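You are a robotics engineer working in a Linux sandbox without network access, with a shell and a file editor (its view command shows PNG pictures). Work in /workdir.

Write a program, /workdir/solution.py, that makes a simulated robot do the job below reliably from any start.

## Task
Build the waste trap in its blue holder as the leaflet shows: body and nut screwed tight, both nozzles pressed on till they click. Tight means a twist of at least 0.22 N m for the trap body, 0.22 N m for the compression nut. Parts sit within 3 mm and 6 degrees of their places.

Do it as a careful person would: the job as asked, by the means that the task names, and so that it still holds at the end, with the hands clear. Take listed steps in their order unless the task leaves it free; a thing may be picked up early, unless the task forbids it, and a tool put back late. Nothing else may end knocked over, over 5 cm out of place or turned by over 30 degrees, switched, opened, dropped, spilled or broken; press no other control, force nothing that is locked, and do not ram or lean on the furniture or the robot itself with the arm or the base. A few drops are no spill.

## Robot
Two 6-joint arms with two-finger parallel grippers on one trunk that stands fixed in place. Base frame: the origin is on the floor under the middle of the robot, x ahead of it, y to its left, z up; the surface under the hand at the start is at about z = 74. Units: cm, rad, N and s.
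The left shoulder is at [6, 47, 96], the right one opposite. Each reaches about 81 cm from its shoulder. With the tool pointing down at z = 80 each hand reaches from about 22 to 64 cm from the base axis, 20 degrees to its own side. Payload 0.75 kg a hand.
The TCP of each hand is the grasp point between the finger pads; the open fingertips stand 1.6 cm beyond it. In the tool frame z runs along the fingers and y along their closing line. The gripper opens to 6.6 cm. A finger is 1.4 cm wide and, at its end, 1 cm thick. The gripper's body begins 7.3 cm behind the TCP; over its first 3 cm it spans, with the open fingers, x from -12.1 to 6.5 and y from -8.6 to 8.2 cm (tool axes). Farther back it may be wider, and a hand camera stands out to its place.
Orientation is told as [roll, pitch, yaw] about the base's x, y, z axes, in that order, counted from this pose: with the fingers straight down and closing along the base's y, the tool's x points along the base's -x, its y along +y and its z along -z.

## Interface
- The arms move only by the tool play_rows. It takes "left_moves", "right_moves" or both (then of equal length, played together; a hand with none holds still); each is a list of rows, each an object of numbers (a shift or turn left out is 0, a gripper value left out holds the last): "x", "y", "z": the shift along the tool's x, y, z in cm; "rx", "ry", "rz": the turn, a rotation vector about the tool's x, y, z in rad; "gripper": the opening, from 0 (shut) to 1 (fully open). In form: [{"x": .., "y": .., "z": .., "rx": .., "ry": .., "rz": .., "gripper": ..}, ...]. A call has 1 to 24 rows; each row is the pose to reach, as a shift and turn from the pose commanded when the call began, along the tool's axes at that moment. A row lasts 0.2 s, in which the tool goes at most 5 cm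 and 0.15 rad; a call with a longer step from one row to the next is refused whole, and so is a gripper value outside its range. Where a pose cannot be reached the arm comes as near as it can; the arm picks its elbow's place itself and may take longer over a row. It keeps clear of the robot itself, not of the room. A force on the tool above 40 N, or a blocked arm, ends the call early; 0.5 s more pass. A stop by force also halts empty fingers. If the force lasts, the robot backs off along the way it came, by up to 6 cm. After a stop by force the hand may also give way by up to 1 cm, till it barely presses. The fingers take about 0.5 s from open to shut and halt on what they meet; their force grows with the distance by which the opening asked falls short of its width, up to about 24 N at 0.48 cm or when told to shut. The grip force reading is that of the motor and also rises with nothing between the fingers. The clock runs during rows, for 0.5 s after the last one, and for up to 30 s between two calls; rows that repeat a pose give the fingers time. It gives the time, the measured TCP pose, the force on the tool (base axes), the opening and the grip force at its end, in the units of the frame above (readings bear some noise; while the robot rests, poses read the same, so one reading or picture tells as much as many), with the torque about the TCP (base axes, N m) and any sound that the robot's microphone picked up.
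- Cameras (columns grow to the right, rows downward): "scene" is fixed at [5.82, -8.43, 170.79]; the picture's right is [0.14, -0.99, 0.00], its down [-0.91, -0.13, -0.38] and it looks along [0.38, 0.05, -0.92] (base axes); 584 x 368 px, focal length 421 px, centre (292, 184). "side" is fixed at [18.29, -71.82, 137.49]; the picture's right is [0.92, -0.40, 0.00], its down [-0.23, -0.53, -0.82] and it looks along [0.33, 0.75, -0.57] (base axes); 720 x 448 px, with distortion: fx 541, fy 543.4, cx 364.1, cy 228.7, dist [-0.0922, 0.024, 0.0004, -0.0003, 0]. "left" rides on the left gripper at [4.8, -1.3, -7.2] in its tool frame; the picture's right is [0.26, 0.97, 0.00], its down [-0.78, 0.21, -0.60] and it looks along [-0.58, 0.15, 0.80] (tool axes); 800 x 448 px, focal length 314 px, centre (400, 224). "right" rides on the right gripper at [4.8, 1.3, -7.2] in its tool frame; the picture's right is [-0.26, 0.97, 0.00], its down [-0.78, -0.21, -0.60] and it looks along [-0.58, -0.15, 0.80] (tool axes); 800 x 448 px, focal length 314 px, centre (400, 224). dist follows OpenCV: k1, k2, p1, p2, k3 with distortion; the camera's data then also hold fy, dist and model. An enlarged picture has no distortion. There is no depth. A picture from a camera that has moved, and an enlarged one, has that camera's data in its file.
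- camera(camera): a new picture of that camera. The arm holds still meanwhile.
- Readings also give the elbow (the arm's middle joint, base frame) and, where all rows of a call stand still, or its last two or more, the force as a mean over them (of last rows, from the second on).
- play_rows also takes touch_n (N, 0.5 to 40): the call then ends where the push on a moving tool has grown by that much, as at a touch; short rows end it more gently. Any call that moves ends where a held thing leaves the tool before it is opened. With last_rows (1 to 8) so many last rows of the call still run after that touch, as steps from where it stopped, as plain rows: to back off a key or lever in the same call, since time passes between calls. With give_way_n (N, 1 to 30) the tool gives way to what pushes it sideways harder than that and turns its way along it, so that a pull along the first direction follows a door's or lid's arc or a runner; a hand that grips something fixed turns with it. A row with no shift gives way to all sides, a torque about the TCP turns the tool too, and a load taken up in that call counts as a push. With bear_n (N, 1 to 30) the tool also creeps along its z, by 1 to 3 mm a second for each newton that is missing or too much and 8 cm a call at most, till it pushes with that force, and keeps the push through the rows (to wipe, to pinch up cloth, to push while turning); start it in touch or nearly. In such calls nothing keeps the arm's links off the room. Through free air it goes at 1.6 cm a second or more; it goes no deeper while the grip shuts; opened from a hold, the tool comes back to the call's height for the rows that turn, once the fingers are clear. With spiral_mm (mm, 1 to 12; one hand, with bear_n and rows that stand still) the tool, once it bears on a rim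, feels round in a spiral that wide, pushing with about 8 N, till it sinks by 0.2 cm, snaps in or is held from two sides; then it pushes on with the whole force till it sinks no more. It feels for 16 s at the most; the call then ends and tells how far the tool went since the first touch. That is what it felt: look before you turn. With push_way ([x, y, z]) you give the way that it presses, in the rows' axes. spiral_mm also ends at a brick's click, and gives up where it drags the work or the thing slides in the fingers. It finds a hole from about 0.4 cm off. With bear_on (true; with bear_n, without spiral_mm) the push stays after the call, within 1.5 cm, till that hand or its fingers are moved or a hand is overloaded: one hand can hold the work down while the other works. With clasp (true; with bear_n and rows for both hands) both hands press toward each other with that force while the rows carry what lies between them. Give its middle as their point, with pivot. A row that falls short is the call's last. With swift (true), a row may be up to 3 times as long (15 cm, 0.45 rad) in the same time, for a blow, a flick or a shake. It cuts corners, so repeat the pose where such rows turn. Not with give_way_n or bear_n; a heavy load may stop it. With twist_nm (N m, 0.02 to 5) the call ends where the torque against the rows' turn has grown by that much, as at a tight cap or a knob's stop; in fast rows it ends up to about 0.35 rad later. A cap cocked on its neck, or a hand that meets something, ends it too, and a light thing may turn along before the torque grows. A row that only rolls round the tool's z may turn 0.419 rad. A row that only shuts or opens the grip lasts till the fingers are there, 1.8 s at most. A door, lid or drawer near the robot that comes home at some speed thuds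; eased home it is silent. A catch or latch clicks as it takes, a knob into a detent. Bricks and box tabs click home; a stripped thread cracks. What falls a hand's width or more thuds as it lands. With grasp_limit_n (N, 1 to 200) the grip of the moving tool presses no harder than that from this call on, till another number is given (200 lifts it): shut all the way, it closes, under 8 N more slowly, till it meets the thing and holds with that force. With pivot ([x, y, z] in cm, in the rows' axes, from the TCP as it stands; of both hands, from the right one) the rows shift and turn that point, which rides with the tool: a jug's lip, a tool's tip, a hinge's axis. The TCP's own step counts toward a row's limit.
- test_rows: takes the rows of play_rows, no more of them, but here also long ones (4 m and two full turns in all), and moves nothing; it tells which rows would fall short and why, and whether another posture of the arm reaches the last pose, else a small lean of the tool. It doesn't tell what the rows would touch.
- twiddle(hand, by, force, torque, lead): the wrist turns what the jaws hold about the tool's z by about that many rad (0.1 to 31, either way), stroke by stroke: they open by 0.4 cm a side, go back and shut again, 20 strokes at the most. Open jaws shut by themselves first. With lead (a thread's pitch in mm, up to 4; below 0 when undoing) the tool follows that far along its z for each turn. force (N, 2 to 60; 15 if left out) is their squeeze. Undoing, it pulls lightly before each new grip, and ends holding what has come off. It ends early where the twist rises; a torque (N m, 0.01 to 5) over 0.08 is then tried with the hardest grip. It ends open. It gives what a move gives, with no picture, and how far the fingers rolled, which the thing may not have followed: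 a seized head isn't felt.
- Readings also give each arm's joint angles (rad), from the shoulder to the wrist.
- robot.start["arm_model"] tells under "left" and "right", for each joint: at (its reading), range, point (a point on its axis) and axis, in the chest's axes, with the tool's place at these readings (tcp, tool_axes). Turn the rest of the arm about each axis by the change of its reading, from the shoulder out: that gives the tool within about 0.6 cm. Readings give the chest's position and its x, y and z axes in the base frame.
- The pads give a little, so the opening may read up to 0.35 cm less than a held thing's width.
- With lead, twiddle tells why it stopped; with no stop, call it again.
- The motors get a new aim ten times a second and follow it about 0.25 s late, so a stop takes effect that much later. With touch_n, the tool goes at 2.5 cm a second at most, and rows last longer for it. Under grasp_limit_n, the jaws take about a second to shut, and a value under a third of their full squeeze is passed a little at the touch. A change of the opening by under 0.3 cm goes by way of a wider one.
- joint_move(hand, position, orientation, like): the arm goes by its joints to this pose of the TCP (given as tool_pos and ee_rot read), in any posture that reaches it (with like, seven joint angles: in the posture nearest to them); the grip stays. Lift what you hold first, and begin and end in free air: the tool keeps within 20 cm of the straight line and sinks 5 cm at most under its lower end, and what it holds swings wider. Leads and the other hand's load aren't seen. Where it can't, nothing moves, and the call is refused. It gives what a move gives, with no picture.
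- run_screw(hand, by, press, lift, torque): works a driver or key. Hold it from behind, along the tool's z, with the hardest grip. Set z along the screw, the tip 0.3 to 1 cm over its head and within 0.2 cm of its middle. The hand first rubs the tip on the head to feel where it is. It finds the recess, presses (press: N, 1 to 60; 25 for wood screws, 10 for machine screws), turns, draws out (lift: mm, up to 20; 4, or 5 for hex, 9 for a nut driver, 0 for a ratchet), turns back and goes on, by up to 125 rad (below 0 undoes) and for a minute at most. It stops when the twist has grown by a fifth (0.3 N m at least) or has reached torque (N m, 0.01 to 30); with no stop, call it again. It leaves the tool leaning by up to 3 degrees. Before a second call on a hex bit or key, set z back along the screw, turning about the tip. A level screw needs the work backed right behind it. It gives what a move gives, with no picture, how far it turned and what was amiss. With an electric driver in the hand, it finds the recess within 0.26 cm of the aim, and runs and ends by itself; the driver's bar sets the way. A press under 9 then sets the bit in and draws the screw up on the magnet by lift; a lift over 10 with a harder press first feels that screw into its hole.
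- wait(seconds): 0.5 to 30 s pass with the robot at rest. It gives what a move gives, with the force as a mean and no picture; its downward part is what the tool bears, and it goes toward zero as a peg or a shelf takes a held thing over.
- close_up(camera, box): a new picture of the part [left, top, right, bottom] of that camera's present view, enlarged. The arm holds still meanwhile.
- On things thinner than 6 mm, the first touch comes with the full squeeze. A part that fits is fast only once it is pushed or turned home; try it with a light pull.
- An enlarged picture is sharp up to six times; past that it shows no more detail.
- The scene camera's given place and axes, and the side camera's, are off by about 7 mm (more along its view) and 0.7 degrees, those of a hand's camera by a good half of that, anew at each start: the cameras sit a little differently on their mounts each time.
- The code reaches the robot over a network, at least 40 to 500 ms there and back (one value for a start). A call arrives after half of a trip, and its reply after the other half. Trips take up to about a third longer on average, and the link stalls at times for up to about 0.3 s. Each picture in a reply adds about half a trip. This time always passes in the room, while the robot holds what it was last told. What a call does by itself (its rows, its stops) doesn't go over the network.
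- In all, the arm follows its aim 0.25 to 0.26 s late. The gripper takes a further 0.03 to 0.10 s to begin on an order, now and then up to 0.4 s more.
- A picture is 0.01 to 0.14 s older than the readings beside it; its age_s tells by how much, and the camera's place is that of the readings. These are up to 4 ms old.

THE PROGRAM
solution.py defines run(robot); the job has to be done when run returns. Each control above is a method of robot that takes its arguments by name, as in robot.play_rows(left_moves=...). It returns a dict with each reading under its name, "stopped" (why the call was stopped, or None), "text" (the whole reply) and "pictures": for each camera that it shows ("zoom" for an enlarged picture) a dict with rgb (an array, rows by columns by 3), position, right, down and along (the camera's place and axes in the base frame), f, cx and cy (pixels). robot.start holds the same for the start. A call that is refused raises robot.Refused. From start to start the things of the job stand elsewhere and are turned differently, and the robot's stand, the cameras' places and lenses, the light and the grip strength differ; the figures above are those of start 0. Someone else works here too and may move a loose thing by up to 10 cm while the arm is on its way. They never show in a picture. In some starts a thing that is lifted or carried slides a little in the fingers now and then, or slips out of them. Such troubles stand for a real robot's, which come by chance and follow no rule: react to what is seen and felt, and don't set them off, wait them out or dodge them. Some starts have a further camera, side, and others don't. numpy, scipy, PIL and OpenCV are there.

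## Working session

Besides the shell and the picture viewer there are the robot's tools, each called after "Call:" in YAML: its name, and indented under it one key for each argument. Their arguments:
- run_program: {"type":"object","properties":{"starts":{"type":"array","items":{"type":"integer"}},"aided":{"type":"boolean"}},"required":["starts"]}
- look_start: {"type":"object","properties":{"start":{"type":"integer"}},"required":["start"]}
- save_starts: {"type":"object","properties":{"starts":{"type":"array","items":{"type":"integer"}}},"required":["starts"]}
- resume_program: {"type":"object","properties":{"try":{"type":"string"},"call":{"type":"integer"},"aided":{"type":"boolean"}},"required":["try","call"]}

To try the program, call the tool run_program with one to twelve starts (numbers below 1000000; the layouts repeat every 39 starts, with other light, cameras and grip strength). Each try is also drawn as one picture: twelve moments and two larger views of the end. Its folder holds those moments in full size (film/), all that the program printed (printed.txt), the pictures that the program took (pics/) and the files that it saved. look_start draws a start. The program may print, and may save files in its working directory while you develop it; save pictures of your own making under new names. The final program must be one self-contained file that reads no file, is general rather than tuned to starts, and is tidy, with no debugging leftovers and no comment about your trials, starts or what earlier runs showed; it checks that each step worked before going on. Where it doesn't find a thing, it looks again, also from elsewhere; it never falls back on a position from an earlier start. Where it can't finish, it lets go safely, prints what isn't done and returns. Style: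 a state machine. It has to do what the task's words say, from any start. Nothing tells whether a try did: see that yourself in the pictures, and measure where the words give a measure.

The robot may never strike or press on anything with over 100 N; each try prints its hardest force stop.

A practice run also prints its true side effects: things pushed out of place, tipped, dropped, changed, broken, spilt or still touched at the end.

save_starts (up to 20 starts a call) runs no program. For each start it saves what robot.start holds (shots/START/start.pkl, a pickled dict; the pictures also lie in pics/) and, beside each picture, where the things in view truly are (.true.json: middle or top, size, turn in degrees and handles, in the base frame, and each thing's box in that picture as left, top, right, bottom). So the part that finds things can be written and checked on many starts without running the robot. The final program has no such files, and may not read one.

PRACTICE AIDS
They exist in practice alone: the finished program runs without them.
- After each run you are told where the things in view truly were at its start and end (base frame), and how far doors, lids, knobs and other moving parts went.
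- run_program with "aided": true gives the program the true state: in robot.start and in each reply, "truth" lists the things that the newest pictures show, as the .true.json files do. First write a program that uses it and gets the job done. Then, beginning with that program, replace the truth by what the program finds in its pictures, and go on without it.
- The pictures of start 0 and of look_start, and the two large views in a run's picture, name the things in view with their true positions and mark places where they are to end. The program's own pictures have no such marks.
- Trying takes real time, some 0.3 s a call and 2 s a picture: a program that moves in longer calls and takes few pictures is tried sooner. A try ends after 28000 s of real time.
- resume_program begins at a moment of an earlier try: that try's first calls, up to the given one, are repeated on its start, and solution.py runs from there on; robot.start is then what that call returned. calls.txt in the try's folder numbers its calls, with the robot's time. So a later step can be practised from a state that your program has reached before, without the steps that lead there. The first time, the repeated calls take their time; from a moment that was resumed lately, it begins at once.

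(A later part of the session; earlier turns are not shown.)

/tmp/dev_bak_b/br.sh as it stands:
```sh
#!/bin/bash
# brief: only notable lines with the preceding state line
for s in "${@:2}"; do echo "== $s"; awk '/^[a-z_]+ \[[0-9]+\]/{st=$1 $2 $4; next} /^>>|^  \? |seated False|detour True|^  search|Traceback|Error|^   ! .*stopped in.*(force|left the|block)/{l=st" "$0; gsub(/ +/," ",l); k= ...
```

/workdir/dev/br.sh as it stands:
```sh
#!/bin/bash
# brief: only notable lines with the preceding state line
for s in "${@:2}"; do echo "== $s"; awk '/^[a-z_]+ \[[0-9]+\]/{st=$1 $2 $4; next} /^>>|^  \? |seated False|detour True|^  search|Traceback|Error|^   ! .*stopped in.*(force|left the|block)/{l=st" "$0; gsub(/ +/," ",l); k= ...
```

Call:
run_program:
  starts: [158,159,161,164,168,169,171,172,173,174,178,179]
  aided: true

```text
start 158: the program ran to its end; ended at 243 s after 86 calls; force stops 0; side effects: none; picture: runs/027_start158/film.png
truly, at the start (base frame, cm): trap bottom middle [34.1, 14.0, 76.8], turned 10.0 degrees; crumb catcher middle [44.2, 15.7, 76.5], turned -27.0 degrees; large seal middle [58.5, 6.0, 75.8], turned -90.0 degrees; cone washer middle [50.8, -5.8, 74.4], turned 82.0 degrees; inlet pipe middle [48.1, -16.1, 79.7], turned 170.0 degrees; check valve middle [33.3, -8.1, 75.4], turned 124.0 degrees; check valve middle [33.1, -0.5, 75.4], turned 132.0 degrees; inlet washer middle [36.2, -22.1, 74.6], turned 16.0 degrees; trap body middle [46.0, 6.8, 77.9], turned -19.0 degrees; compression nut middle [53.4, -34.0, 75.1], turned 16.0 degrees; hose nozzle middle [35.2, 4.9, 76.2], turned -33.0 degrees; hose nozzle middle [40.4, -33.4, 76.2], turned 91.0 degrees; white jet middle [33.7, 24.4, 74.6], turned -90.0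 degrees; hub nut middle [40.0, 25.0, 74.9], turned -90.0 degrees; white jet middle [33.7, 29.1, 74.6], turned -90.0 degrees; bearing washer middle [48.0, 25.8, 75.7], turned -90.0 degrees
truly, at the end (base frame, cm): trap bottom middle [41.5, -9.0, 78.0], turned 90.0 degrees; crumb catcher middle [44.6, 16.1, 76.5], turned -29.0 degrees; large seal middle [58.5, 6.0, 75.8], turned -90.0 degrees; cone washer middle [50.8, -5.8, 74.4], turned 82.0 degrees; inlet pipe middle [48.1, -16.1, 79.7], turned 170.0 degrees; check valve middle [33.3, -8.1, 75.4], turned 124.0 degrees; check valve middle [33.1, -0.5, 75.4], turned 132.0 degrees; inlet washer middle [36.2, -22.1, 74.6], turned 16.0 degrees; trap body middle [46.0, 6.8, 77.9], turned -19.0 degrees; compression nut middle [53.4, -34.0, 75.1], turned 16.0 degrees; hose nozzle middle [30.5, 8.7, 76.2], turned -23.0 degrees; hose nozzle middle [40.4, -33.4, 76.2], turned 91.0 degrees; orange jet middle [33.7, 38.5, 74.8], turned -90.0 degrees; orange jet middle [33.7, 33.8, 74.8], turned -90.0 degrees; drain valve middle [40.0, 37.0, 75.1], turned -90.0 degrees; white jet middle [33.7, 29.1, 74.6], turned -90.0 degrees
Setback: the bottom has left the fingers
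Not done: catcher, seal, body, cone, nut, pipe, valve, valve, nozzle, nozzle, washer

start 159: the program ran to its end; ended at 324 s after 108 calls; force stops 0; side effects: none; picture: runs/027_start159/film.png
truly, at the start (base frame, cm): trap bottom middle [33.7, -4.9, 76.8], turned -118.0 degrees; crumb catcher middle [46.5, 5.5, 76.5], turned 73.0 degrees; large seal middle [58.5, 6.0, 75.8], turned -90.0 degrees; cone washer middle [65.0, -11.6, 74.4], turned -104.0 degrees; inlet pipe middle [60.2, -27.2, 80.5], turned 32.0 degrees; check valve middle [52.5, 4.0, 75.4], turned -174.0 degrees; check valve middle [49.7, -9.4, 75.4], turned 55.0 degrees; inlet washer middle [33.7, 3.8, 74.6], turned 84.0 degrees; trap body middle [35.6, 12.1, 77.9], turned -160.0 degrees; compression nut middle [34.1, -23.3, 75.1], turned -146.0 degrees; hose nozzle middle [46.6, -31.0, 76.2], turned 16.0 degrees; hose nozzle middle [43.2, -22.4, 76.2], turned -22.0 degrees; cloth rail middle [39.9, -47.7, 74.7], turned -90.0 degrees; caddy frame middle [55.5, -51.0, 77.0], turned -93.0 degrees; white jet middle [33.7, 24.4, 74.6], turned -90.0 degrees; hub nut middle [40.0, 25.0, 74.9], turned -90.0 degrees
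truly, at the end (base frame, cm): trap bottom middle [41.5, -9.0, 78.0], turned -30.0 degrees; crumb catcher middle [46.5, 5.5, 76.5], turned 73.0 degrees; large seal middle [58.5, 6.0, 75.8], turned -90.0 degrees; cone washer middle [65.0, -11.6, 74.4], turned -104.0 degrees; inlet pipe middle [60.2, -27.2, 80.5], turned 32.0 degrees; check valve middle [52.5, 4.0, 75.4], turned -174.0 degrees; check valve middle [49.7, -9.4, 75.4], turned 55.0 degrees; inlet washer middle [33.7, 3.8, 74.6], turned 84.0 degrees; trap body middle [35.6, 12.1, 77.9], turned -160.0 degrees; compression nut middle [34.1, -23.3, 75.1], turned -146.0 degrees; hose nozzle middle [46.6, -31.0, 76.2], turned 16.0 degrees; hose nozzle middle [43.2, -22.4, 76.2], turned -22.0 degrees; orange jet middle [33.7, 38.5, 74.8], turned -90.0 degrees; orange jet middle [33.7, 33.8, 74.8], turned -90.0 degrees; drain valve middle [40.0, 37.0, 75.1], turned -90.0 degrees; white jet middle [33.7, 29.1, 74.6], turned -90.0 degrees
Setback: the bottom has left the fingers
Not done: catcher, seal, body, cone, nut, pipe, valve, valve, nozzle, nozzle, washer

start 161: the program ran to its end; ended at 656 s after 210 calls; force stops 0; side effects: none; picture: runs/027_start161/film.png
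truly, at the start (base frame, cm): trap bottom middle [37.9, 14.0, 76.8], turned -82.0 degrees; crumb catcher middle [45.0, 4.1, 76.5], turned 100.0 degrees; large seal middle [52.8, 13.4, 75.8], turned -90.0 degrees; cone washer middle [59.8, -7.7, 74.4], turned -97.0 degrees; inlet pipe middle [52.8, -14.1, 80.5], turned -90.0 degrees; check valve middle [44.7, -6.5, 75.4], turned -83.0 degrees; check valve middle [30.9, -22.3, 75.4], turned 28.0 degrees; inlet washer middle [41.7, -17.5, 74.6], turned -83.0 degrees; trap body middle [45.2, 25.4, 77.9], turned -129.0 degrees; compression nut middle [33.0, -15.4, 75.1], turned 43.0 degrees; hose nozzle middle [54.2, -25.2, 76.2], turned 160.0 degrees; hose nozzle middle [27.7, -4.5, 76.2], turned 23.0 degrees; cloth rail middle [34.9, -37.7, 74.7], turned -90.0 degrees; caddy frame middle [50.5, -41.0, 77.0], turned -93.0 degrees; parts board middle [52.8, -1.6, 75.5], turned -90.0 degrees; white jet middle [28.7, 34.4, 74.6], turned -90.0 degrees
truly, at the end (base frame, cm): trap bottom middle [26.9, 6.3, 76.8], turned -83.0 degrees; crumb catcher middle [45.0, 4.1, 76.5], turned 100.0 degrees; large seal middle [52.8, 13.4, 75.8], turned -90.0 degrees; cone washer middle [59.8, -7.7, 74.4], turned -97.0 degrees; inlet pipe middle [52.8, -14.1, 80.5], turned -90.0 degrees; check valve middle [44.7, -6.5, 75.4], turned -83.0 degrees; check valve middle [30.9, -22.3, 75.4], turned 28.0 degrees; inlet washer middle [41.7, -17.5, 74.6], turned -83.0 degrees; trap body middle [45.2, 25.4, 77.9], turned -129.0 degrees; compression nut middle [33.0, -15.4, 75.1], turned 43.0 degrees; hose nozzle middle [54.2, -25.2, 76.2], turned 160.0 degrees; hose nozzle middle [27.7, -4.5, 76.2], turned 23.0 degrees; orange jet middle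 [28.7, 43.8, 74.8], turned -90.0 degrees; orange jet middle [28.7, 48.5, 74.8], turned -90.0 degrees; white jet middle [28.7, 39.1, 74.6], turned -90.0 degrees; drain valve middle [35.0, 47.0, 75.1], turned -90.0 degrees
Setback: the bottom has left the fingers
Setback: the fingers don't get round the bottom
Setback: the fingers don't get round the bottom
Not done: bottom, catcher, seal, body, cone, nut, pipe, valve, valve, nozzle, nozzle, washer

start 164: the program ran to its end; ended at 128 s after 52 calls; force stops 0; side effects: tp bowl is still touched; picture: runs/027_start164/film.png
truly, at the start (base frame, cm): trap bottom middle [48.0, 10.8, 76.8], turned -110.0 degrees; crumb catcher middle [33.2, 23.4, 76.5], turned 121.0 degrees; large seal middle [59.1, 10.0, 75.8], turned -91.0 degrees; cone washer middle [49.5, 2.5, 74.4], turned -41.0 degrees; inlet pipe middle [58.5, -10.2, 80.5], turned -106.0 degrees; check valve middle [34.2, -15.3, 75.4], turned 84.0 degrees; check valve middle [33.7, -0.8, 75.4], turned -140.0 degrees; inlet washer middle [46.0, -16.5, 74.6], turned 78.0 degrees; trap body middle [43.9, 21.2, 77.9], turned -113.0 degrees; compression nut middle [35.1, 7.3, 75.1], turned -92.0 degrees; hose nozzle middle [31.7, -10.2, 76.2], turned -103.0 degrees; hose nozzle middle [45.0, -29.4, 76.2], turned 143.0 degrees; white jet middle [33.7, 29.4, 74.6], turned -90.0 degrees; hub nut middle [40.0, 30.0, 74.9], turned -90.0 degrees; white jet middle [33.7, 34.1, 74.6], turned -90.0 degrees; bearing washer middle [48.0, 30.8, 75.7], turned -90.0 degrees
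truly, at the end (base frame, cm): trap bottom middle [36.8, -23.9, 82.2], turned 22.0 degrees; crumb catcher middle [33.2, 23.4, 76.5], turned 121.0 degrees; large seal middle [59.1, 10.0, 75.8], turned -91.0 degrees; cone washer middle [49.5, 2.5, 74.4], turned -41.0 degrees; inlet pipe middle [58.5, -10.2, 80.5], turned -106.0 degrees; check valve middle [34.2, -15.3, 75.4], turned 84.0 degrees; check valve middle [33.7, -0.8, 75.4], turned -140.0 degrees; inlet washer middle [46.0, -16.5, 74.6], turned 78.0 degrees; trap body middle [41.5, 14.2, 77.9], turned -116.0 degrees; compression nut middle [35.1, 7.3, 75.1], turned -92.0 degrees; hose nozzle middle [31.7, -10.2, 76.2], turned -103.0 degrees; hose nozzle middle [45.0, -29.4, 76.2], turned 143.0 degrees; cloth rail middle [39.9, -42.7, 74.7], turned -90.0 degrees; parts board middle [58.8, -5.0, 75.5], turned -91.0 degrees; caddy frame middle [55.5, -46.0, 77.0], turned -93.0 degrees; orange jet middle [33.7, 43.5, 74.8], turned -90.0 degrees
Setback: the bottom has left the fingers
Setback: the bottom doesn't show between the fingers
Not done: bottom, catcher, seal, body, cone, nut, pipe, valve, valve, nozzle, nozzle, washer

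start 168: the program ran to its end; ended at 247 s after 90 calls; force stops 0; side effects: none; picture: runs/027_start168/film.png
truly, at the start (base frame, cm): trap bottom middle [41.5, 20.8, 76.8], turned -30.0 degrees; crumb catcher middle [35.5, 31.0, 76.5], turned 42.0 degrees; large seal middle [60.3, 23.4, 75.8], turned -91.0 degrees; cone washer middle [64.6, 9.4, 75.0], turned -117.0 degrees; inlet pipe middle [60.7, -15.2, 79.7], turned -5.0 degrees; check valve middle [30.7, 4.2, 75.4], turned -130.0 degrees; check valve middle [47.3, -10.2, 75.4], turned 144.0 degrees; inlet washer middle [63.2, -4.9, 75.4], turned 168.0 degrees; trap body middle [51.3, 13.4, 77.9], turned -88.0 degrees; compression nut middle [33.0, -5.3, 75.1], turned -108.0 degrees; hose nozzle middle [51.9, 1.7, 76.2], turned -43.0 degrees; hose nozzle middle [33.3, -12.4, 76.2], turned -155.0 degrees; white jet middle [33.7, 39.4, 74.6], turned -90.0 degrees; hub nut middle [40.0, 40.0, 74.9], turned -90.0 degrees; bearing washer middle [48.0, 40.8, 75.7], turned -90.0 degrees; parts board middle [60.1, 8.4, 75.5], turned -91.0 degrees
truly, at the end (base frame, cm): trap bottom middle [41.5, 6.0, 78.0], turned -150.0 degrees; crumb catcher middle [35.5, 31.0, 76.5], turned 42.0 degrees; large seal middle [60.3, 23.4, 75.8], turned -91.0 degrees; cone washer middle [64.6, 9.4, 75.0], turned -117.0 degrees; inlet pipe middle [60.7, -15.2, 79.7], turned -5.0 degrees; check valve middle [30.7, 4.2, 75.4], turned -130.0 degrees; check valve middle [47.3, -10.2, 75.4], turned 144.0 degrees; inlet washer middle [63.2, -4.9, 75.4], turned 168.0 degrees; trap body middle [51.3, 13.4, 77.9], turned -88.0 degrees; compression nut middle [33.0, -5.3, 75.1], turned -108.0 degrees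; hose nozzle middle [51.9, 1.7, 76.2], turned -43.0 degrees; hose nozzle middle [33.3, -12.4, 76.2], turned -155.0 degrees; white jet middle [33.7, 44.1, 74.6], turned -90.0 degrees; orange jet middle [33.7, 48.8, 74.8], turned -90.0 degrees; white jet middle [33.7, 39.4, 74.6], turned -90.0 degrees; orange jet middle [33.7, 53.5, 74.8], turned -90.0 degrees
Setback: the bottom has left the fingers
Not done: catcher, seal, body, cone, nut, pipe, valve, valve, nozzle, nozzle, washer

start 169: the program ran to its end; ended at 147 s after 71 calls; force stops 0; side effects: none; picture: runs/027_start169/film.png
truly, at the start (base frame, cm): trap bottom middle [44.9, 37.8, 76.8], turned -85.0 degrees; crumb catcher middle [32.3, 23.8, 76.5], turned 101.0 degrees; large seal middle [53.5, 26.0, 75.8], turned -90.0 degrees; cone washer middle [59.7, 15.4, 74.4], turned 74.0 degrees; inlet pipe middle [50.0, -5.7, 80.5], turned -80.0 degrees; check valve middle [43.4, -6.9, 75.4], turned -103.0 degrees; check valve middle [29.3, -8.0, 75.4], turned -145.0 degrees; inlet washer middle [42.3, 23.0, 74.6], turned 124.0 degrees; trap body middle [32.6, 36.5, 77.9], turned 72.0 degrees; compression nut middle [28.7, -0.1, 75.1], turned -145.0 degrees; hose nozzle middle [41.3, 0.3, 76.2], turned 104.0 degrees; hose nozzle middle [37.0, -5.3, 76.2], turned -75.0 degrees; bearing washer middle [43.0, 45.8, 75.7], turned -90.0 degrees; hub nut middle [35.0, 45.0, 74.9], turned -90.0 degrees; white jet middle [28.7, 44.4, 74.6], turned -90.0 degrees; washer rest middle [43.0, 50.0, 74.7], turned -90.0 degrees
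truly, at the end (base frame, cm): trap bottom middle [36.5, 11.0, 78.0], turned 150.0 degrees; crumb catcher middle [32.3, 23.8, 76.5], turned 101.0 degrees; large seal middle [53.5, 26.0, 75.8], turned -90.0 degrees; cone washer middle [59.7, 15.4, 74.4], turned 74.0 degrees; inlet pipe middle [50.0, -5.7, 80.5], turned -80.0 degrees; check valve middle [43.4, -6.9, 75.4], turned -103.0 degrees; check valve middle [29.3, -8.0, 75.4], turned -145.0 degrees; inlet washer middle [42.3, 23.0, 74.6], turned 124.0 degrees; trap body middle [32.6, 36.5, 77.9], turned 72.0 degrees; compression nut middle [28.7, -0.1, 75.1], turned -145.0 degrees; hose nozzle middle [41.3, 0.3, 76.2], turned 104.0 degrees; hose nozzle middle [37.0, -5.3, 76.2], turned -75.0 degrees; white jet middle [28.7, 44.4, 74.6], turned -90.0 degrees; white jet middle [28.7, 49.1, 74.6], turned -90.0 degrees; orange jet middle [28.7, 53.8, 74.8], turned -90.0 degrees; drip dish middle [33.5, -50.5, 75.8], turned -90.0 degrees
Setback: the bottom has left the fingers
Not done: catcher, seal, body, cone, nut, pipe, valve, valve, nozzle, nozzle, washer

start 171: the program ran to its end; ended at 156 s after 68 calls; force stops 0; side effects: none; picture: runs/027_start171/film.png
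truly, at the start (base frame, cm): trap bottom middle [30.9, 14.1, 76.8], turned 128.0 degrees; crumb catcher middle [27.4, -2.4, 76.5], turned -18.0 degrees; large seal middle [53.5, 16.0, 75.8], turned -90.0 degrees; cone washer middle [52.7, 27.9, 74.4], turned 125.0 degrees; inlet pipe middle [42.0, -14.7, 75.9], turned -72.0 degrees; check valve middle [57.3, -20.7, 75.4], turned 59.0 degrees; check valve middle [46.0, -17.6, 75.4], turned -162.0 degrees; inlet washer middle [44.9, 5.7, 74.6], turned 59.0 degrees; trap body middle [42.1, 18.9, 77.9], turned -79.0 degrees; compression nut middle [28.7, -12.1, 75.1], turned -96.0 degrees; hose nozzle middle [34.2, -11.9, 76.2], turned -107.0 degrees; hose nozzle middle [45.6, -22.6, 76.2], turned 134.0 degrees; parts board middle [53.5, 1.0, 75.5], turned -90.0 degrees; cloth rail middle [34.9, -37.7, 74.7], turned -90.0 degrees; caddy frame middle [50.5, -41.0, 77.0], turned -93.0 degrees; hub nut middle [35.0, 35.0, 74.9], turned -90.0 degrees
truly, at the end (base frame, cm): trap bottom middle [36.5, 1.0, 78.0], turned -150.0 degrees; crumb catcher middle [27.4, -2.4, 76.5], turned -18.0 degrees; large seal middle [53.5, 16.0, 75.8], turned -90.0 degrees; cone washer middle [52.7, 27.9, 74.4], turned 125.0 degrees; inlet pipe middle [42.0, -14.7, 75.9], turned -72.0 degrees; check valve middle [57.3, -20.7, 75.4], turned 59.0 degrees; check valve middle [46.0, -17.6, 75.4], turned -162.0 degrees; inlet washer middle [44.9, 5.7, 74.6], turned 59.0 degrees; trap body middle [42.1, 18.9, 77.9], turned -79.0 degrees; compression nut middle [28.7, -12.1, 75.1], turned -96.0 degrees; hose nozzle middle [34.2, -11.9, 76.2], turned -107.0 degrees; hose nozzle middle [45.6, -22.6, 76.2], turned 134.0 degrees; orange jet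 middle [28.7, 43.8, 74.8], turned -90.0 degrees; orange jet middle [28.7, 48.5, 74.8], turned -90.0 degrees; white jet middle [28.7, 39.1, 74.6], turned -90.0 degrees; drain valve middle [35.0, 47.0, 75.1], turned -90.0 degrees
Setback: the bottom has left the fingers
Not done: catcher, seal, body, cone, nut, pipe, valve, valve, nozzle, nozzle, washer

start 172: the program ran to its end; ended at 169 s after 73 calls; force stops 0; side effects: none; picture: runs/027_start172/film.png
truly, at the start (base frame, cm): trap bottom middle [38.2, 16.8, 76.8], turned 179.0 degrees; crumb catcher middle [39.5, 25.9, 76.5], turned 20.0 degrees; large seal middle [59.0, 11.8, 75.8], turned -84.0 degrees; cone washer middle [34.1, 2.2, 74.4], turned 35.0 degrees; inlet pipe middle [57.9, -8.4, 80.5], turned 5.0 degrees; check valve middle [31.6, 11.5, 75.4], turned -2.0 degrees; check valve middle [49.6, -19.5, 75.4], turned -44.0 degrees; inlet washer middle [48.6, 27.0, 74.6], turned 45.0 degrees; trap body middle [49.3, 17.0, 77.9], turned -100.0 degrees; compression nut middle [42.9, -8.7, 75.1], turned 146.0 degrees; hose nozzle middle [51.0, 7.2, 76.2], turned -145.0 degrees; hose nozzle middle [30.7, -13.3, 76.2], turned -140.0 degrees; white jet middle [33.7, 34.4, 74.6], turned -90.0 degrees; hub nut middle [40.0, 35.0, 74.9], turned -90.0 degrees; white jet middle [33.7, 39.1, 74.6], turned -90.0 degrees; bearing washer middle [48.0, 35.8, 75.7], turned -90.0 degrees
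truly, at the end (base frame, cm): trap bottom middle [41.5, 1.0, 78.0], turned -30.0 degrees; crumb catcher middle [39.5, 25.9, 76.5], turned 20.0 degrees; large seal middle [59.0, 11.8, 75.8], turned -84.0 degrees; cone washer middle [34.1, 2.2, 74.4], turned 35.0 degrees; inlet pipe middle [57.9, -8.4, 80.5], turned 5.0 degrees; check valve middle [31.6, 11.5, 75.4], turned -2.0 degrees; check valve middle [49.6, -19.5, 75.4], turned -44.0 degrees; inlet washer middle [48.6, 27.0, 74.6], turned 45.0 degrees; trap body middle [49.3, 17.0, 77.9], turned -100.0 degrees; compression nut middle [42.9, -8.7, 75.1], turned 146.0 degrees; hose nozzle middle [51.0, 7.2, 76.2], turned -145.0 degrees; hose nozzle middle [30.7, -13.3, 76.2], turned -140.0 degrees; orange jet middle [33.7, 43.8, 74.8], turned -90.0 degrees; orange jet middle [33.7, 48.5, 74.8], turned -90.0 degrees; white jet middle [33.7, 39.1, 74.6], turned -90.0 degrees; white jet middle [33.7, 34.4, 74.6], turned -90.0 degrees
Setback: the bottom has left the fingers
Not done: catcher, seal, body, cone, nut, pipe, valve, valve, nozzle, nozzle, washer

start 173: the program ran to its end; ended at 222 s after 85 calls; force stops 0; side effects: none; picture: runs/027_start173/film.png
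truly, at the start (base frame, cm): trap bottom middle [36.0, 21.0, 76.8], turned -162.0 degrees; crumb catcher middle [30.1, 11.5, 76.5], turned -98.0 degrees; large seal middle [58.5, 11.0, 75.8], turned -90.0 degrees; cone washer middle [47.5, 22.3, 74.4], turned -167.0 degrees; inlet pipe middle [61.3, 0.2, 80.5], turned -9.0 degrees; check valve middle [39.6, -23.4, 75.4], turned 87.0 degrees; check valve middle [35.2, -25.7, 75.4], turned -29.0 degrees; inlet washer middle [62.1, 22.1, 74.6], turned 110.0 degrees; trap body middle [40.4, 9.6, 77.9], turned 37.0 degrees; compression nut middle [32.3, -13.5, 75.1], turned 141.0 degrees; hose nozzle middle [40.2, -14.5, 76.2], turned 66.0 degrees; hose nozzle middle [44.5, -21.1, 76.2], turned 91.0 degrees; white jet middle [33.7, 29.4, 74.6], turned -90.0 degrees; hub nut middle [40.0, 30.0, 74.9], turned -90.0 degrees; white jet middle [33.7, 34.1, 74.6], turned -90.0 degrees; bearing washer middle [48.0, 30.8, 75.7], turned -90.0 degrees
truly, at the end (base frame, cm): trap bottom middle [41.5, -4.0, 78.0], turned -32.0 degrees; crumb catcher middle [30.1, 11.5, 76.5], turned -98.0 degrees; large seal middle [58.5, 11.0, 75.8], turned -90.0 degrees; cone washer middle [47.4, 22.6, 74.4], turned -165.0 degrees; inlet pipe middle [61.3, 0.2, 80.5], turned -9.0 degrees; check valve middle [39.6, -23.4, 75.4], turned 87.0 degrees; check valve middle [35.2, -25.7, 75.4], turned -29.0 degrees; inlet washer middle [62.1, 22.1, 74.6], turned 110.0 degrees; trap body middle [40.4, 9.6, 77.9], turned 37.0 degrees; compression nut middle [32.3, -13.5, 75.1], turned 141.0 degrees; hose nozzle middle [40.2, -14.5, 76.2], turned 66.0 degrees; hose nozzle middle [44.5, -21.1, 76.2], turned 91.0 degrees; orange jet middle [33.7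, 43.5, 74.8], turned -90.0 degrees; orange jet middle [33.7, 38.8, 74.8], turned -90.0 degrees; white jet middle [33.7, 34.1, 74.6], turned -90.0 degrees; drain valve middle [40.0, 42.0, 75.1], turned -90.0 degrees
Setback: the bottom has left the fingers
Setback: the bottom isn't home yet
Not done: catcher, seal, body, cone, nut, pipe, valve, valve, nozzle, nozzle, washer

start 174: the program ran to its end; ended at 157 s after 66 calls; force stops 0; side effects: none; picture: runs/027_start174/film.png
truly, at the start (base frame, cm): trap bottom middle [30.4, 28.3, 76.8], turned 131.0 degrees; crumb catcher middle [40.1, 30.6, 76.5], turned -155.0 degrees; large seal middle [53.5, 21.0, 75.8], turned -90.0 degrees; cone washer middle [30.2, -8.0, 74.4], turned -29.0 degrees; inlet pipe middle [45.9, -3.8, 79.7], turned -112.0 degrees; check valve middle [34.6, -15.8, 75.4], turned -118.0 degrees; check valve middle [46.6, -18.6, 75.4], turned 67.0 degrees; inlet washer middle [33.9, 18.9, 74.6], turned -156.0 degrees; trap body middle [49.9, 31.5, 77.9], turned 146.0 degrees; compression nut middle [28.8, 3.4, 75.1], turned -10.0 degrees; hose nozzle middle [45.7, 7.0, 76.2], turned 47.0 degrees; hose nozzle middle [37.9, -10.4, 76.2], turned -118.0 degrees; cloth rail middle [34.9, -32.7, 74.7], turned -90.0 degrees; parts board middle [53.5, 6.0, 75.5], turned -90.0 degrees; caddy frame middle [50.5, -36.0, 77.0], turned -93.0 degrees; white jet middle [28.7, 39.4, 74.6], turned -90.0 degrees
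truly, at the end (base frame, cm): trap bottom middle [36.5, 6.0, 78.0], turned 150.0 degrees; crumb catcher middle [40.1, 30.6, 76.5], turned -155.0 degrees; large seal middle [53.5, 21.0, 75.8], turned -90.0 degrees; cone washer middle [30.2, -8.0, 74.4], turned -29.0 degrees; inlet pipe middle [45.9, -3.8, 79.7], turned -112.0 degrees; check valve middle [34.6, -15.8, 75.4], turned -118.0 degrees; check valve middle [46.6, -18.6, 75.4], turned 67.0 degrees; inlet washer middle [33.9, 18.9, 74.6], turned -156.0 degrees; trap body middle [49.9, 31.5, 77.9], turned 146.0 degrees; compression nut middle [28.8, 3.4, 75.1], turned -10.0 degrees; hose nozzle middle [45.7, 7.0, 76.2], turned 47.0 degrees; hose nozzle middle [37.9, -10.4, 76.2], turned -118.0 degrees; orange jet middle [28.7, 48.8, 74.8], turned -90.0 degrees; white jet middle [28.7, 44.1, 74.6], turned -90.0 degrees; white jet middle [28.7, 39.4, 74.6], turned -90.0 degrees; pump cover middle [35.0, 46.3, 74.8], turned -90.0 degrees
Setback: the bottom has left the fingers
Not done: catcher, seal, body, cone, nut, pipe, valve, valve, nozzle, nozzle, washer

start 178: the program ran to its end; ended at 538 s after 211 calls; force stops 0; side effects: tp bowl is still touched; picture: runs/027_start178/film.png
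truly, at the start (base frame, cm): trap bottom middle [28.8, 6.6, 76.8], turned -74.0 degrees; crumb catcher middle [43.7, 20.6, 76.5], turned -111.0 degrees; large seal middle [53.5, 26.0, 75.8], turned -90.0 degrees; cone washer middle [59.0, 6.9, 74.6], turned -54.0 degrees; inlet pipe middle [33.9, -5.0, 79.7], turned 95.0 degrees; check valve middle [47.0, 10.2, 75.4], turned 64.0 degrees; check valve middle [27.8, -0.8, 75.4], turned -10.0 degrees; inlet washer middle [46.4, -2.0, 74.6], turned 63.0 degrees; trap body middle [38.5, 34.4, 77.9], turned 89.0 degrees; compression nut middle [50.8, -13.0, 75.1], turned -108.0 degrees; hose nozzle middle [27.2, 25.2, 76.2], turned 73.0 degrees; hose nozzle middle [26.4, -13.3, 76.2], turned 167.0 degrees; cloth rail middle [34.9, -27.7, 74.7], turned -90.0 degrees; caddy frame middle [50.5, -31.0, 77.0], turned -93.0 degrees; parts board middle [53.5, 11.0, 75.5], turned -90.0 degrees; white jet middle [28.7, 44.4, 74.6], turned -90.0 degrees
truly, at the end (base frame, cm): trap bottom middle [20.8, 10.1, 76.3], turned 144.0 degrees; crumb catcher middle [43.7, 20.6, 76.5], turned -111.0 degrees; large seal middle [53.5, 26.0, 75.8], turned -90.0 degrees; cone washer middle [59.0, 6.9, 74.6], turned -54.0 degrees; inlet pipe middle [33.9, -5.0, 79.7], turned 95.0 degrees; check valve middle [47.0, 10.2, 75.4], turned 64.0 degrees; check valve middle [27.8, -0.8, 75.4], turned -10.0 degrees; inlet washer middle [46.4, -2.0, 74.6], turned 63.0 degrees; trap body middle [38.5, 34.4, 77.9], turned 89.0 degrees; compression nut middle [50.8, -13.0, 75.1], turned -108.0 degrees; hose nozzle middle [27.2, 25.2, 76.2], turned 73.0 degrees; hose nozzle middle [26.4, -13.3, 76.2], turned 167.0 degrees; white jet middle [28.7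, 44.4, 74.6], turned -90.0 degrees; white jet middle [28.7, 49.1, 74.6], turned -90.0 degrees; orange jet middle [28.7, 53.8, 74.8], turned -90.0 degrees; hub nut middle [35.0, 45.0, 74.9], turned -90.0 degrees
Setback: the bottom has left the fingers
Setback: there is no way to grip the bottom
Setback: there is no way to grip the bottom
Setback: there is no way to grip the bottom
Not done: bottom, catcher, seal, body, cone, nut, pipe, valve, valve, nozzle, nozzle, washer

start 179: the program ran to its end; ended at 211 s after 88 calls; force stops 0; side effects: none; picture: runs/027_start179/film.png
truly, at the start (base frame, cm): trap bottom middle [57.0, 36.9, 76.8], turned -67.0 degrees; crumb catcher middle [28.6, 22.6, 76.5], turned 35.0 degrees; large seal middle [53.6, 26.3, 75.8], turned -90.0 degrees; cone washer middle [43.9, 6.6, 74.4], turned 173.0 degrees; inlet pipe middle [61.7, -3.2, 78.6], turned 80.0 degrees; check valve middle [26.1, 16.0, 75.4], turned -100.0 degrees; check valve middle [45.8, 0.4, 75.4], turned -44.0 degrees; inlet washer middle [47.4, 17.5, 74.6], turned 164.0 degrees; trap body middle [42.0, 30.7, 77.9], turned -162.0 degrees; compression nut middle [34.9, -4.3, 75.1], turned -148.0 degrees; hose nozzle middle [27.2, 10.3, 76.2], turned 12.0 degrees; hose nozzle middle [53.0, -16.5, 76.2], turned 174.0 degrees; cloth rail middle [34.9, -27.7, 74.7], turned -90.0 degrees; parts board middle [53.6, 11.3, 75.5], turned -90.0 degrees; caddy frame middle [50.5, -31.0, 77.0], turned -93.0 degrees; hub nut middle [35.0, 45.0, 74.9], turned -90.0 degrees
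truly, at the end (base frame, cm): trap bottom middle [36.5, 11.1, 78.0], turned 150.0 degrees; crumb catcher middle [28.6, 22.6, 76.5], turned 35.0 degrees; large seal middle [53.7, 26.1, 75.8], turned -88.0 degrees; cone washer middle [43.9, 6.6, 74.4], turned 173.0 degrees; inlet pipe middle [61.7, -3.2, 78.6], turned 80.0 degrees; check valve middle [26.1, 16.0, 75.4], turned -100.0 degrees; check valve middle [45.8, 0.4, 75.4], turned -44.0 degrees; inlet washer middle [47.4, 17.5, 74.6], turned 164.0 degrees; trap body middle [42.0, 30.7, 77.9], turned -162.0 degrees; compression nut middle [34.9, -4.3, 75.1], turned -148.0 degrees; hose nozzle middle [27.2, 10.3, 76.2], turned 12.0 degrees; hose nozzle middle [53.0, -16.5, 76.2], turned 174.0 degrees; white jet middle [28.7, 44.4, 74.6], turned -90.0 degrees; white jet middle [28.7, 49.1, 74.6], turned -90.0 degrees; orange jet middle [28.7, 53.8, 74.8], turned -90.0 degrees; hub nut middle [35.0, 45.0, 74.9], turned -90.0 degrees
Setback: the bottom has left the fingers
Not done: catcher, seal, body, cone, nut, pipe, valve, valve, nozzle, nozzle, washer
```

```bash
cd /workdir/dev; bash br.sh 027 161 164 178
```

```text
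== 161
hover[23]bottom >> PROVOKED drop of bottom at [-0. -0. 7.5]
hover[23]bottom >> Setback: the bottom has left the fingers
search[28]bottom search bottom: [27.17 5.91 76.82] lean 90
search[28]bottom ? truly [([26.9, 6.3, 76.8], 90)]
choose[34]bottom ? sight True [([27.2, 5.9, 76.9], 90)]
choose[34]bottom ? truly [([26.9, 6.3, 76.8], 90)]
choose[34]bottom plan right score -1.63 pitch 49 detour True from [27.21 5.93 76.87] lean 90 bottom to [29.8 16.59 74. ] lean 0 cpu 11.8
fetch[36]bottom >> Setback: the fingers don't get round the bottom
search[50]bottom ? truly [([26.9, 6.3, 76.8], 90)]
choose[57]bottom plan left score -1.77 pitch -32 detour True from [27.19 5.94 76.85] lean 91 bottom to [29.8 16.59 74. ] lean 0 cpu 8.3
fetch[57]bottom ? pin bottom 0.00
fetch[57]bottom ? sight False []
fetch[57]bottom ? truly [([26.9, 6.3, 76.8], 90)]
search[59]bottom search bottom: [27.17 5.91 76.81] lean 90
search[59]bottom ? truly [([26.9, 6.3, 76.8], 90)]
choose[65]bottom ? sight True [([27.2, 5.9, 76.9], 89)]
choose[65]bottom ? truly [([26.9, 6.3, 76.8], 90)]
choose[65]bottom plan left score -1.70 pitch 49 detour True from [27.23 5.91 76.86] lean 89 bottom to [29.8 16.59 74. ] lean 0 cpu 13.5
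fetch[67]bottom >> Setback: the fingers don't get round the bottom
search[80]bottom ? truly [([26.9, 6.3, 76.8], 90)]
choose[87]bottom plan left score -1.77 pitch -32 detour True from [27.22 5.91 76.79] lean 88 bottom to [29.8 16.59 74. ] lean 0 cpu 11.2
fetch[87]bottom ? pin bottom 0.00
fetch[87]bottom ? sight False []
fetch[87]bottom ? truly [([26.9, 6.3, 76.8], 90)]
search[89]bottom search bottom: [27.17 5.91 76.82] lean 90
search[89]bottom ? truly [([26.9, 6.3, 76.8], 90)]
choose[95]bottom ? sight True [([27.2, 5.9, 76.9], 89)]
choose[95]bottom ? truly [([26.9, 6.3, 76.8], 90)]
choose[95]bottom plan left score -1.77 pitch -32 detour True from [27.22 5.91 76.86] lean 89 bottom to [29.8 16.59 74. ] lean 0 cpu 13.6
fetch[97]bottom ? pin bottom 0.00
fetch[97]bottom ? sight False []
fetch[97]bottom ? truly [([26.9, 6.3, 76.8], 90)]
search[99]bottom search bottom: [27.17 5.91 76.82] lean 90
search[99]bottom ? truly [([26.9, 6.3, 76.8], 90)]
choose[105]bottom ? sight True [([27.2, 5.9, 76.9], 90)]
choose[105]bottom ? truly [([26.9, 6.3, 76.8], 90)]
choose[105]bottom plan left score -1.78 pitch -32 detour True from [27.23 5.9 76.85] lean 90 bottom to [29.8 16.59 74. ] lean 0 cpu 10.8
fetch[107]bottom ? pin bottom 0.00
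fetch[107]bottom ? sight False []
fetch[107]bottom ? truly [([26.9, 6.3, 76.8], 90)]
search[109]bottom search bottom: [27.17 5.91 76.81] lean 90
search[109]bottom ? truly [([26.9, 6.3, 76.8], 90)]
choose[115]bottom ? sight True [([27.2, 5.9, 76.9], 90)]
choose[115]bottom ? truly [([26.9, 6.3, 76.8], 90)]
choose[115]bottom plan left score -1.77 pitch -32 detour True from [27.23 5.9 76.86] lean 90 bottom to [29.8 16.59 74. ] lean 0 cpu 11.7
fetch[117]bottom ? pin bottom 0.00
fetch[117]bottom ? sight False []
fetch[117]bottom ? truly [([26.9, 6.3, 76.8], 90)]
search[119]bottom search bottom: [27.17 5.91 76.82] lean 90
search[119]bottom ? truly [([26.9, 6.3, 76.8], 90)]
choose[125]bottom ? sight True [([27.2, 5.9, 76.9], 90)]
choose[125]bottom ? truly [([26.9, 6.3, 76.8], 90)]
choose[125]bottom plan left score -1.78 pitch -32 detour True from [27.24 5.9 76.85] lean 90 bottom to [29.8 16.59 74. ] lean 0 cpu 10.8
fetch[127]bottom ? pin bottom 0.00
fetch[127]bottom ? sight False []
fetch[127]bottom ? truly [([26.9, 6.3, 76.8], 90)]
search[129]bottom search bottom: [27.17 5.91 76.82] lean 90
search[129]bottom ? truly [([26.9, 6.3, 76.8], 90)]
choose[135]bottom ? sight True [([27.2, 5.9, 76.9], 90)]
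choose[135]bottom ? truly [([26.9, 6.3, 76.8], 90)]
choose[135]bottom plan left score -1.77 pitch -32 detour True from [27.22 5.91 76.86] lean 90 bottom to [29.8 16.59 74. ] lean 0 cpu 10.4
fetch[137]bottom ? pin bottom 0.00
fetch[137]bottom ? sight False []
fetch[137]bottom ? truly [([26.9, 6.3, 76.8], 90)]
search[139]bottom search bottom: [27.17 5.91 76.82] lean 90
search[139]bottom ? truly [([26.9, 6.3, 76.8], 90)]
choose[145]bottom ? sight True [([27.2, 5.9, 76.9], 90)]
choose[145]bottom ? truly [([26.9, 6.3, 76.8], 90)]
choose[145]bottom plan left score -1.78 pitch -32 detour True from [27.24 5.9 76.86] lean 90 bottom to [29.8 16.59 74. ] lean 0 cpu 9.4
fetch[147]bottom ? pin bottom 0.00
fetch[147]bottom ? sight False []
fetch[147]bottom ? truly [([26.9, 6.3, 76.8], 90)]
search[149]bottom search bottom: [27.17 5.91 76.82] lean 90
search[149]bottom ? truly [([26.9, 6.3, 76.8], 90)]
choose[155]bottom ? sight True [([27.2, 5.9, 76.9], 90)]
choose[155]bottom ? truly [([26.9, 6.3, 76.8], 90)]
choose[155]bottom plan left score -1.77 pitch -32 detour True from [27.24 5.9 76.85] lean 90 bottom to [29.8 16.59 74. ] lean 0 cpu 9.9
fetch[157]bottom ? pin bottom 0.00
fetch[157]bottom ? sight False []
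fetch[157]bottom ? truly [([26.9, 6.3, 76.8], 90)]
search[159]bottom search bottom: [27.17 5.91 76.82] lean 90
search[159]bottom ? truly [([26.9, 6.3, 76.8], 90)]
choose[165]bottom ? sight True [([27.2, 5.9, 76.8], 90)]
choose[165]bottom ? truly [([26.9, 6.3, 76.8], 90)]
choose[165]bottom plan left score -1.77 pitch -32 detour True from [27.24 5.9 76.85] lean 90 bottom to [29.8 16.59 74. ] lean 0 cpu 9.0
fetch[167]bottom ? pin bottom 0.00
fetch[167]bottom ? sight False []
fetch[167]bottom ? truly [([26.9, 6.3, 76.8], 90)]
search[169]bottom search bottom: [27.17 5.91 76.81] lean 90
search[169]bottom ? truly [([26.9, 6.3, 76.8], 90)]
choose[175]bottom ? sight True [([27.2, 5.9, 76.9], 90)]
choose[175]bottom ? truly [([26.9, 6.3, 76.8], 90)]
choose[175]bottom plan left score -1.78 pitch -32 detour True from [27.21 5.92 76.87] lean 90 bottom to [29.8 16.59 74. ] lean 0 cpu 9.6
fetch[177]bottom ? pin bottom 0.00
fetch[177]bottom ? sight False []
fetch[177]bottom ? truly [([26.9, 6.3, 76.8], 90)]
search[179]bottom search bottom: [27.17 5.91 76.81] lean 90
search[179]bottom ? truly [([26.9, 6.3, 76.8], 90)]
choose[185]bottom ? sight True [([27.2, 5.9, 76.9], 89)]
choose[185]bottom ? truly [([26.9, 6.3, 76.8], 90)]
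choose[185]bottom plan left score -1.77 pitch -32 detour True from [27.23 5.9 76.86] lean 89 bottom to [29.8 16.59 74. ] lean 0 cpu 11.7
fetch[187]bottom ? pin bottom 0.00
fetch[187]bottom ? sight False []
fetch[187]bottom ? truly [([26.9, 6.3, 76.8], 90)]
search[189]bottom search bottom: [27.17 5.91 76.82] lean 90
search[189]bottom ? truly [([26.9, 6.3, 76.8], 90)]
choose[195]bottom ? sight True [([27.2, 5.9, 76.9], 89)]
choose[195]bottom ? truly [([26.9, 6.3, 76.8], 90)]
choose[195]bottom plan left score -1.77 pitch -32 detour True from [27.21 5.92 76.88] lean 89 bottom to [29.8 16.59 74. ] lean 0 cpu 9.6
fetch[197]bottom ? pin bottom 0.00
fetch[197]bottom ? sight False []
fetch[197]bottom ? truly [([26.9, 6.3, 76.8], 90)]
search[199]bottom search bottom: [27.17 5.91 76.82] lean 90
search[199]bottom ? truly [([26.9, 6.3, 76.8], 90)]
choose[205]bottom ? sight True [([27.2, 5.9, 76.9], 90)]
choose[205]bottom ? truly [([26.9, 6.3, 76.8], 90)]
choose[205]bottom plan left score -1.78 pitch -32 detour True from [27.23 5.92 76.87] lean 90 bottom to [29.8 16.59 74. ] lean 0 cpu 9.8
fetch[207]bottom ? pin bottom 0.00
fetch[207]bottom ? sight False []
fetch[207]bottom ? truly [([26.9, 6.3, 76.8], 90)]
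finish[209]bottom >> Not done: bottom, catcher, seal, body, cone, nut, pipe, valve, valve, nozzle, nozzle, washer
== 164
fetch[16]bottom ? pin bottom 0.53 -> 0.59 moved [-0.03 0.01 -0.01] lean 0->0
hover[25]bottom >> PROVOKED drop of bottom at [-0.1 -0.1 7.7]
hover[25]bottom >> Setback: the bottom has left the fingers
search[30]bottom search body: [41.57 14.12 77.92] lean 0
search[30]bottom search bottom: [41.42 -4.1 79.27] lean 89
search[30]bottom ? truly [([41.7, -3.6, 78.8], 60)]
choose[38]bottom ? pin bottom 0.27
choose[38]bottom ? sight True [([41.9, -3.7, 79.1], 88)]
choose[38]bottom ? truly [([41.7, -3.6, 78.8], 60)]
choose[38]bottom plan right score -2.19 pitch 89 detour True from [41.85 -3.74 79.08] lean 88 bottom to [ 37.17 -22.93 74.95] lean 26 cpu 5.1
fetch[40]bottom ? pin bottom 0.18 -> 0.49 moved [ 0.66 -0. -1.31] lean 91->65
fetch[40]bottom ? pin bottom 0.43 -> 0.53 moved [ 0.1 0.26 -0.38] lean 64->58
fetch[40]bottom ? pin bottom 0.28 -> 0.34 moved [-0.06 -0.01 0.22] lean 57->61
set_down[48]bottom ? pin bottom 0.12
set_down[48]bottom >> Setback: the bottom doesn't show between the fingers
recover[51]bottom >> Not done: bottom, catcher, seal, body, cone, nut, pipe, valve, valve, nozzle, nozzle, washer
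== 178
hover[24]bottom >> PROVOKED drop of bottom at [ 0.2 -0.3 10.9]
hover[24]bottom >> Setback: the bottom has left the fingers
search[29]bottom search bottom: None
search[29]bottom ? truly [([20.8, 9.7, 76.4], 99)]
search[29]bottom search bottom: [65.06 26.33 76.82] lean 93
choose[39]bottom ? pin bottom 0.18
choose[39]bottom ? sight False []
choose[39]bottom ? truly [([20.8, 9.8, 76.4], 99)]
search[41]bottom search bottom: None
search[41]bottom ? truly [([20.8, 9.8, 76.4], 99)]
search[41]bottom search bottom: [64.96 26.1 76.81] lean 94
choose[51]bottom ? pin bottom 0.18
choose[51]bottom ? sight False []
choose[51]bottom ? truly [([20.8, 9.8, 76.4], 99)]
search[53]bottom search bottom: None
search[53]bottom ? truly [([20.8, 9.8, 76.4], 99)]
search[53]bottom search bottom: [65.02 26.05 76.81] lean 93
choose[63]bottom ? pin bottom 0.10 -> 0.15 moved [ 0.49 -0.2 -0.3 ] lean 90->94
choose[63]bottom ? sight False []
choose[63]bottom ? truly [([20.8, 9.8, 76.4], 99)]
search[65]bottom search bottom: None
search[65]bottom ? truly [([20.8, 9.8, 76.4], 99)]
search[65]bottom search bottom: [65.03 26.29 76.82] lean 93
choose[75]bottom ? pin bottom 0.20
choose[75]bottom ? sight False []
choose[75]bottom ? truly [([20.8, 9.8, 76.4], 99)]
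search[77]bottom search bottom: None
search[77]bottom ? truly [([20.8, 9.8, 76.4], 98)]
search[77]bottom search bottom: [65. 26.17 76.82] lean 93
choose[87]bottom ? pin bottom 0.15
choose[87]bottom ? sight False []
choose[87]bottom ? truly [([20.8, 9.8, 76.4], 98)]
search[89]bottom search bottom: None
search[89]bottom ? truly [([20.8, 9.8, 76.4], 98)]
search[89]bottom search bottom: [64.99 26.21 76.82] lean 93
choose[99]bottom ? pin bottom 0.15
choose[99]bottom ? sight False []
choose[99]bottom ? truly [([20.8, 9.8, 76.4], 98)]
search[101]bottom search bottom: None
search[101]bottom ? truly [([20.8, 9.8, 76.4], 98)]
search[101]bottom search bottom: [65.07 25.68 76.82] lean 94
choose[111]bottom ? pin bottom 0.10 -> 0.17 moved [ 1.44 0.84 -0.91] lean 94->85
choose[111]bottom ? sight False []
choose[111]bottom ? truly [([20.8, 9.8, 76.4], 98)]
search[113]bottom search bottom: None
search[113]bottom ? truly [([20.8, 9.9, 76.4], 98)]
search[113]bottom search bottom: [65.02 26.24 76.82] lean 94
choose[123]bottom ? pin bottom 0.16
choose[123]bottom ? sight False []
choose[123]bottom ? truly [([20.8, 9.9, 76.4], 98)]
search[125]bottom search bottom: None
search[125]bottom ? truly [([20.8, 9.9, 76.4], 98)]
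search[125]bottom search bottom: [64.96 26.05 76.81] lean 94
choose[135]bottom ? pin bottom 0.16
choose[135]bottom ? sight False []
choose[135]bottom ? truly [([20.8, 9.9, 76.4], 98)]
search[137]bottom search bottom: None
search[137]bottom ? truly [([20.8, 9.9, 76.4], 98)]
search[137]bottom search bottom: [64.98 26.5 76.83] lean 92
choose[147]bottom ? pin bottom 0.20
choose[147]bottom ? sight False []
choose[147]bottom ? truly [([20.8, 9.9, 76.4], 97)]
search[149]bottom search bottom: None
search[149]bottom ? truly [([20.8, 9.9, 76.4], 97)]
search[149]bottom search bottom: [65. 25.98 76.81] lean 94
choose[159]bottom ? pin bottom 0.17
choose[159]bottom ? sight False []
choose[159]bottom ? truly [([20.8, 10.0, 76.4], 97)]
search[161]bottom search bottom: None
search[161]bottom ? truly [([20.8, 10.0, 76.3], 96)]
search[161]bottom search bottom: [65.04 26.08 76.82] lean 93
choose[171]bottom ? pin bottom 0.16
choose[171]bottom ? sight False []
choose[171]bottom ? truly [([20.8, 10.0, 76.3], 95)]
search[173]bottom search bottom: None
search[173]bottom ? truly [([20.8, 10.0, 76.3], 95)]
search[173]bottom search bottom: [64.97 26.04 76.82] lean 93
choose[183]bottom ? pin bottom 0.14 -> 0.21 moved [-0.25 -0.04 -0.01] lean 91->97
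choose[183]bottom ? sight True [([66.1, 25.7, 76.5], 97)]
choose[183]bottom ? truly [([20.8, 10.0, 76.3], 94)]
choose[183]bottom >> Setback: there is no way to grip the bottom
search[188]bottom search bottom: None
search[188]bottom ? truly [([20.8, 10.1, 76.3], 93)]
choose[196]bottom >> Setback: there is no way to grip the bottom
search[199]bottom search bottom: None
search[199]bottom ? truly [([20.8, 10.1, 76.3], 92)]
choose[207]bottom >> Setback: there is no way to grip the bottom
finish[210]bottom >> Not done: bottom, catcher, seal, body, cone, nut, pipe, valve, valve, nozzle, nozzle, washer
```

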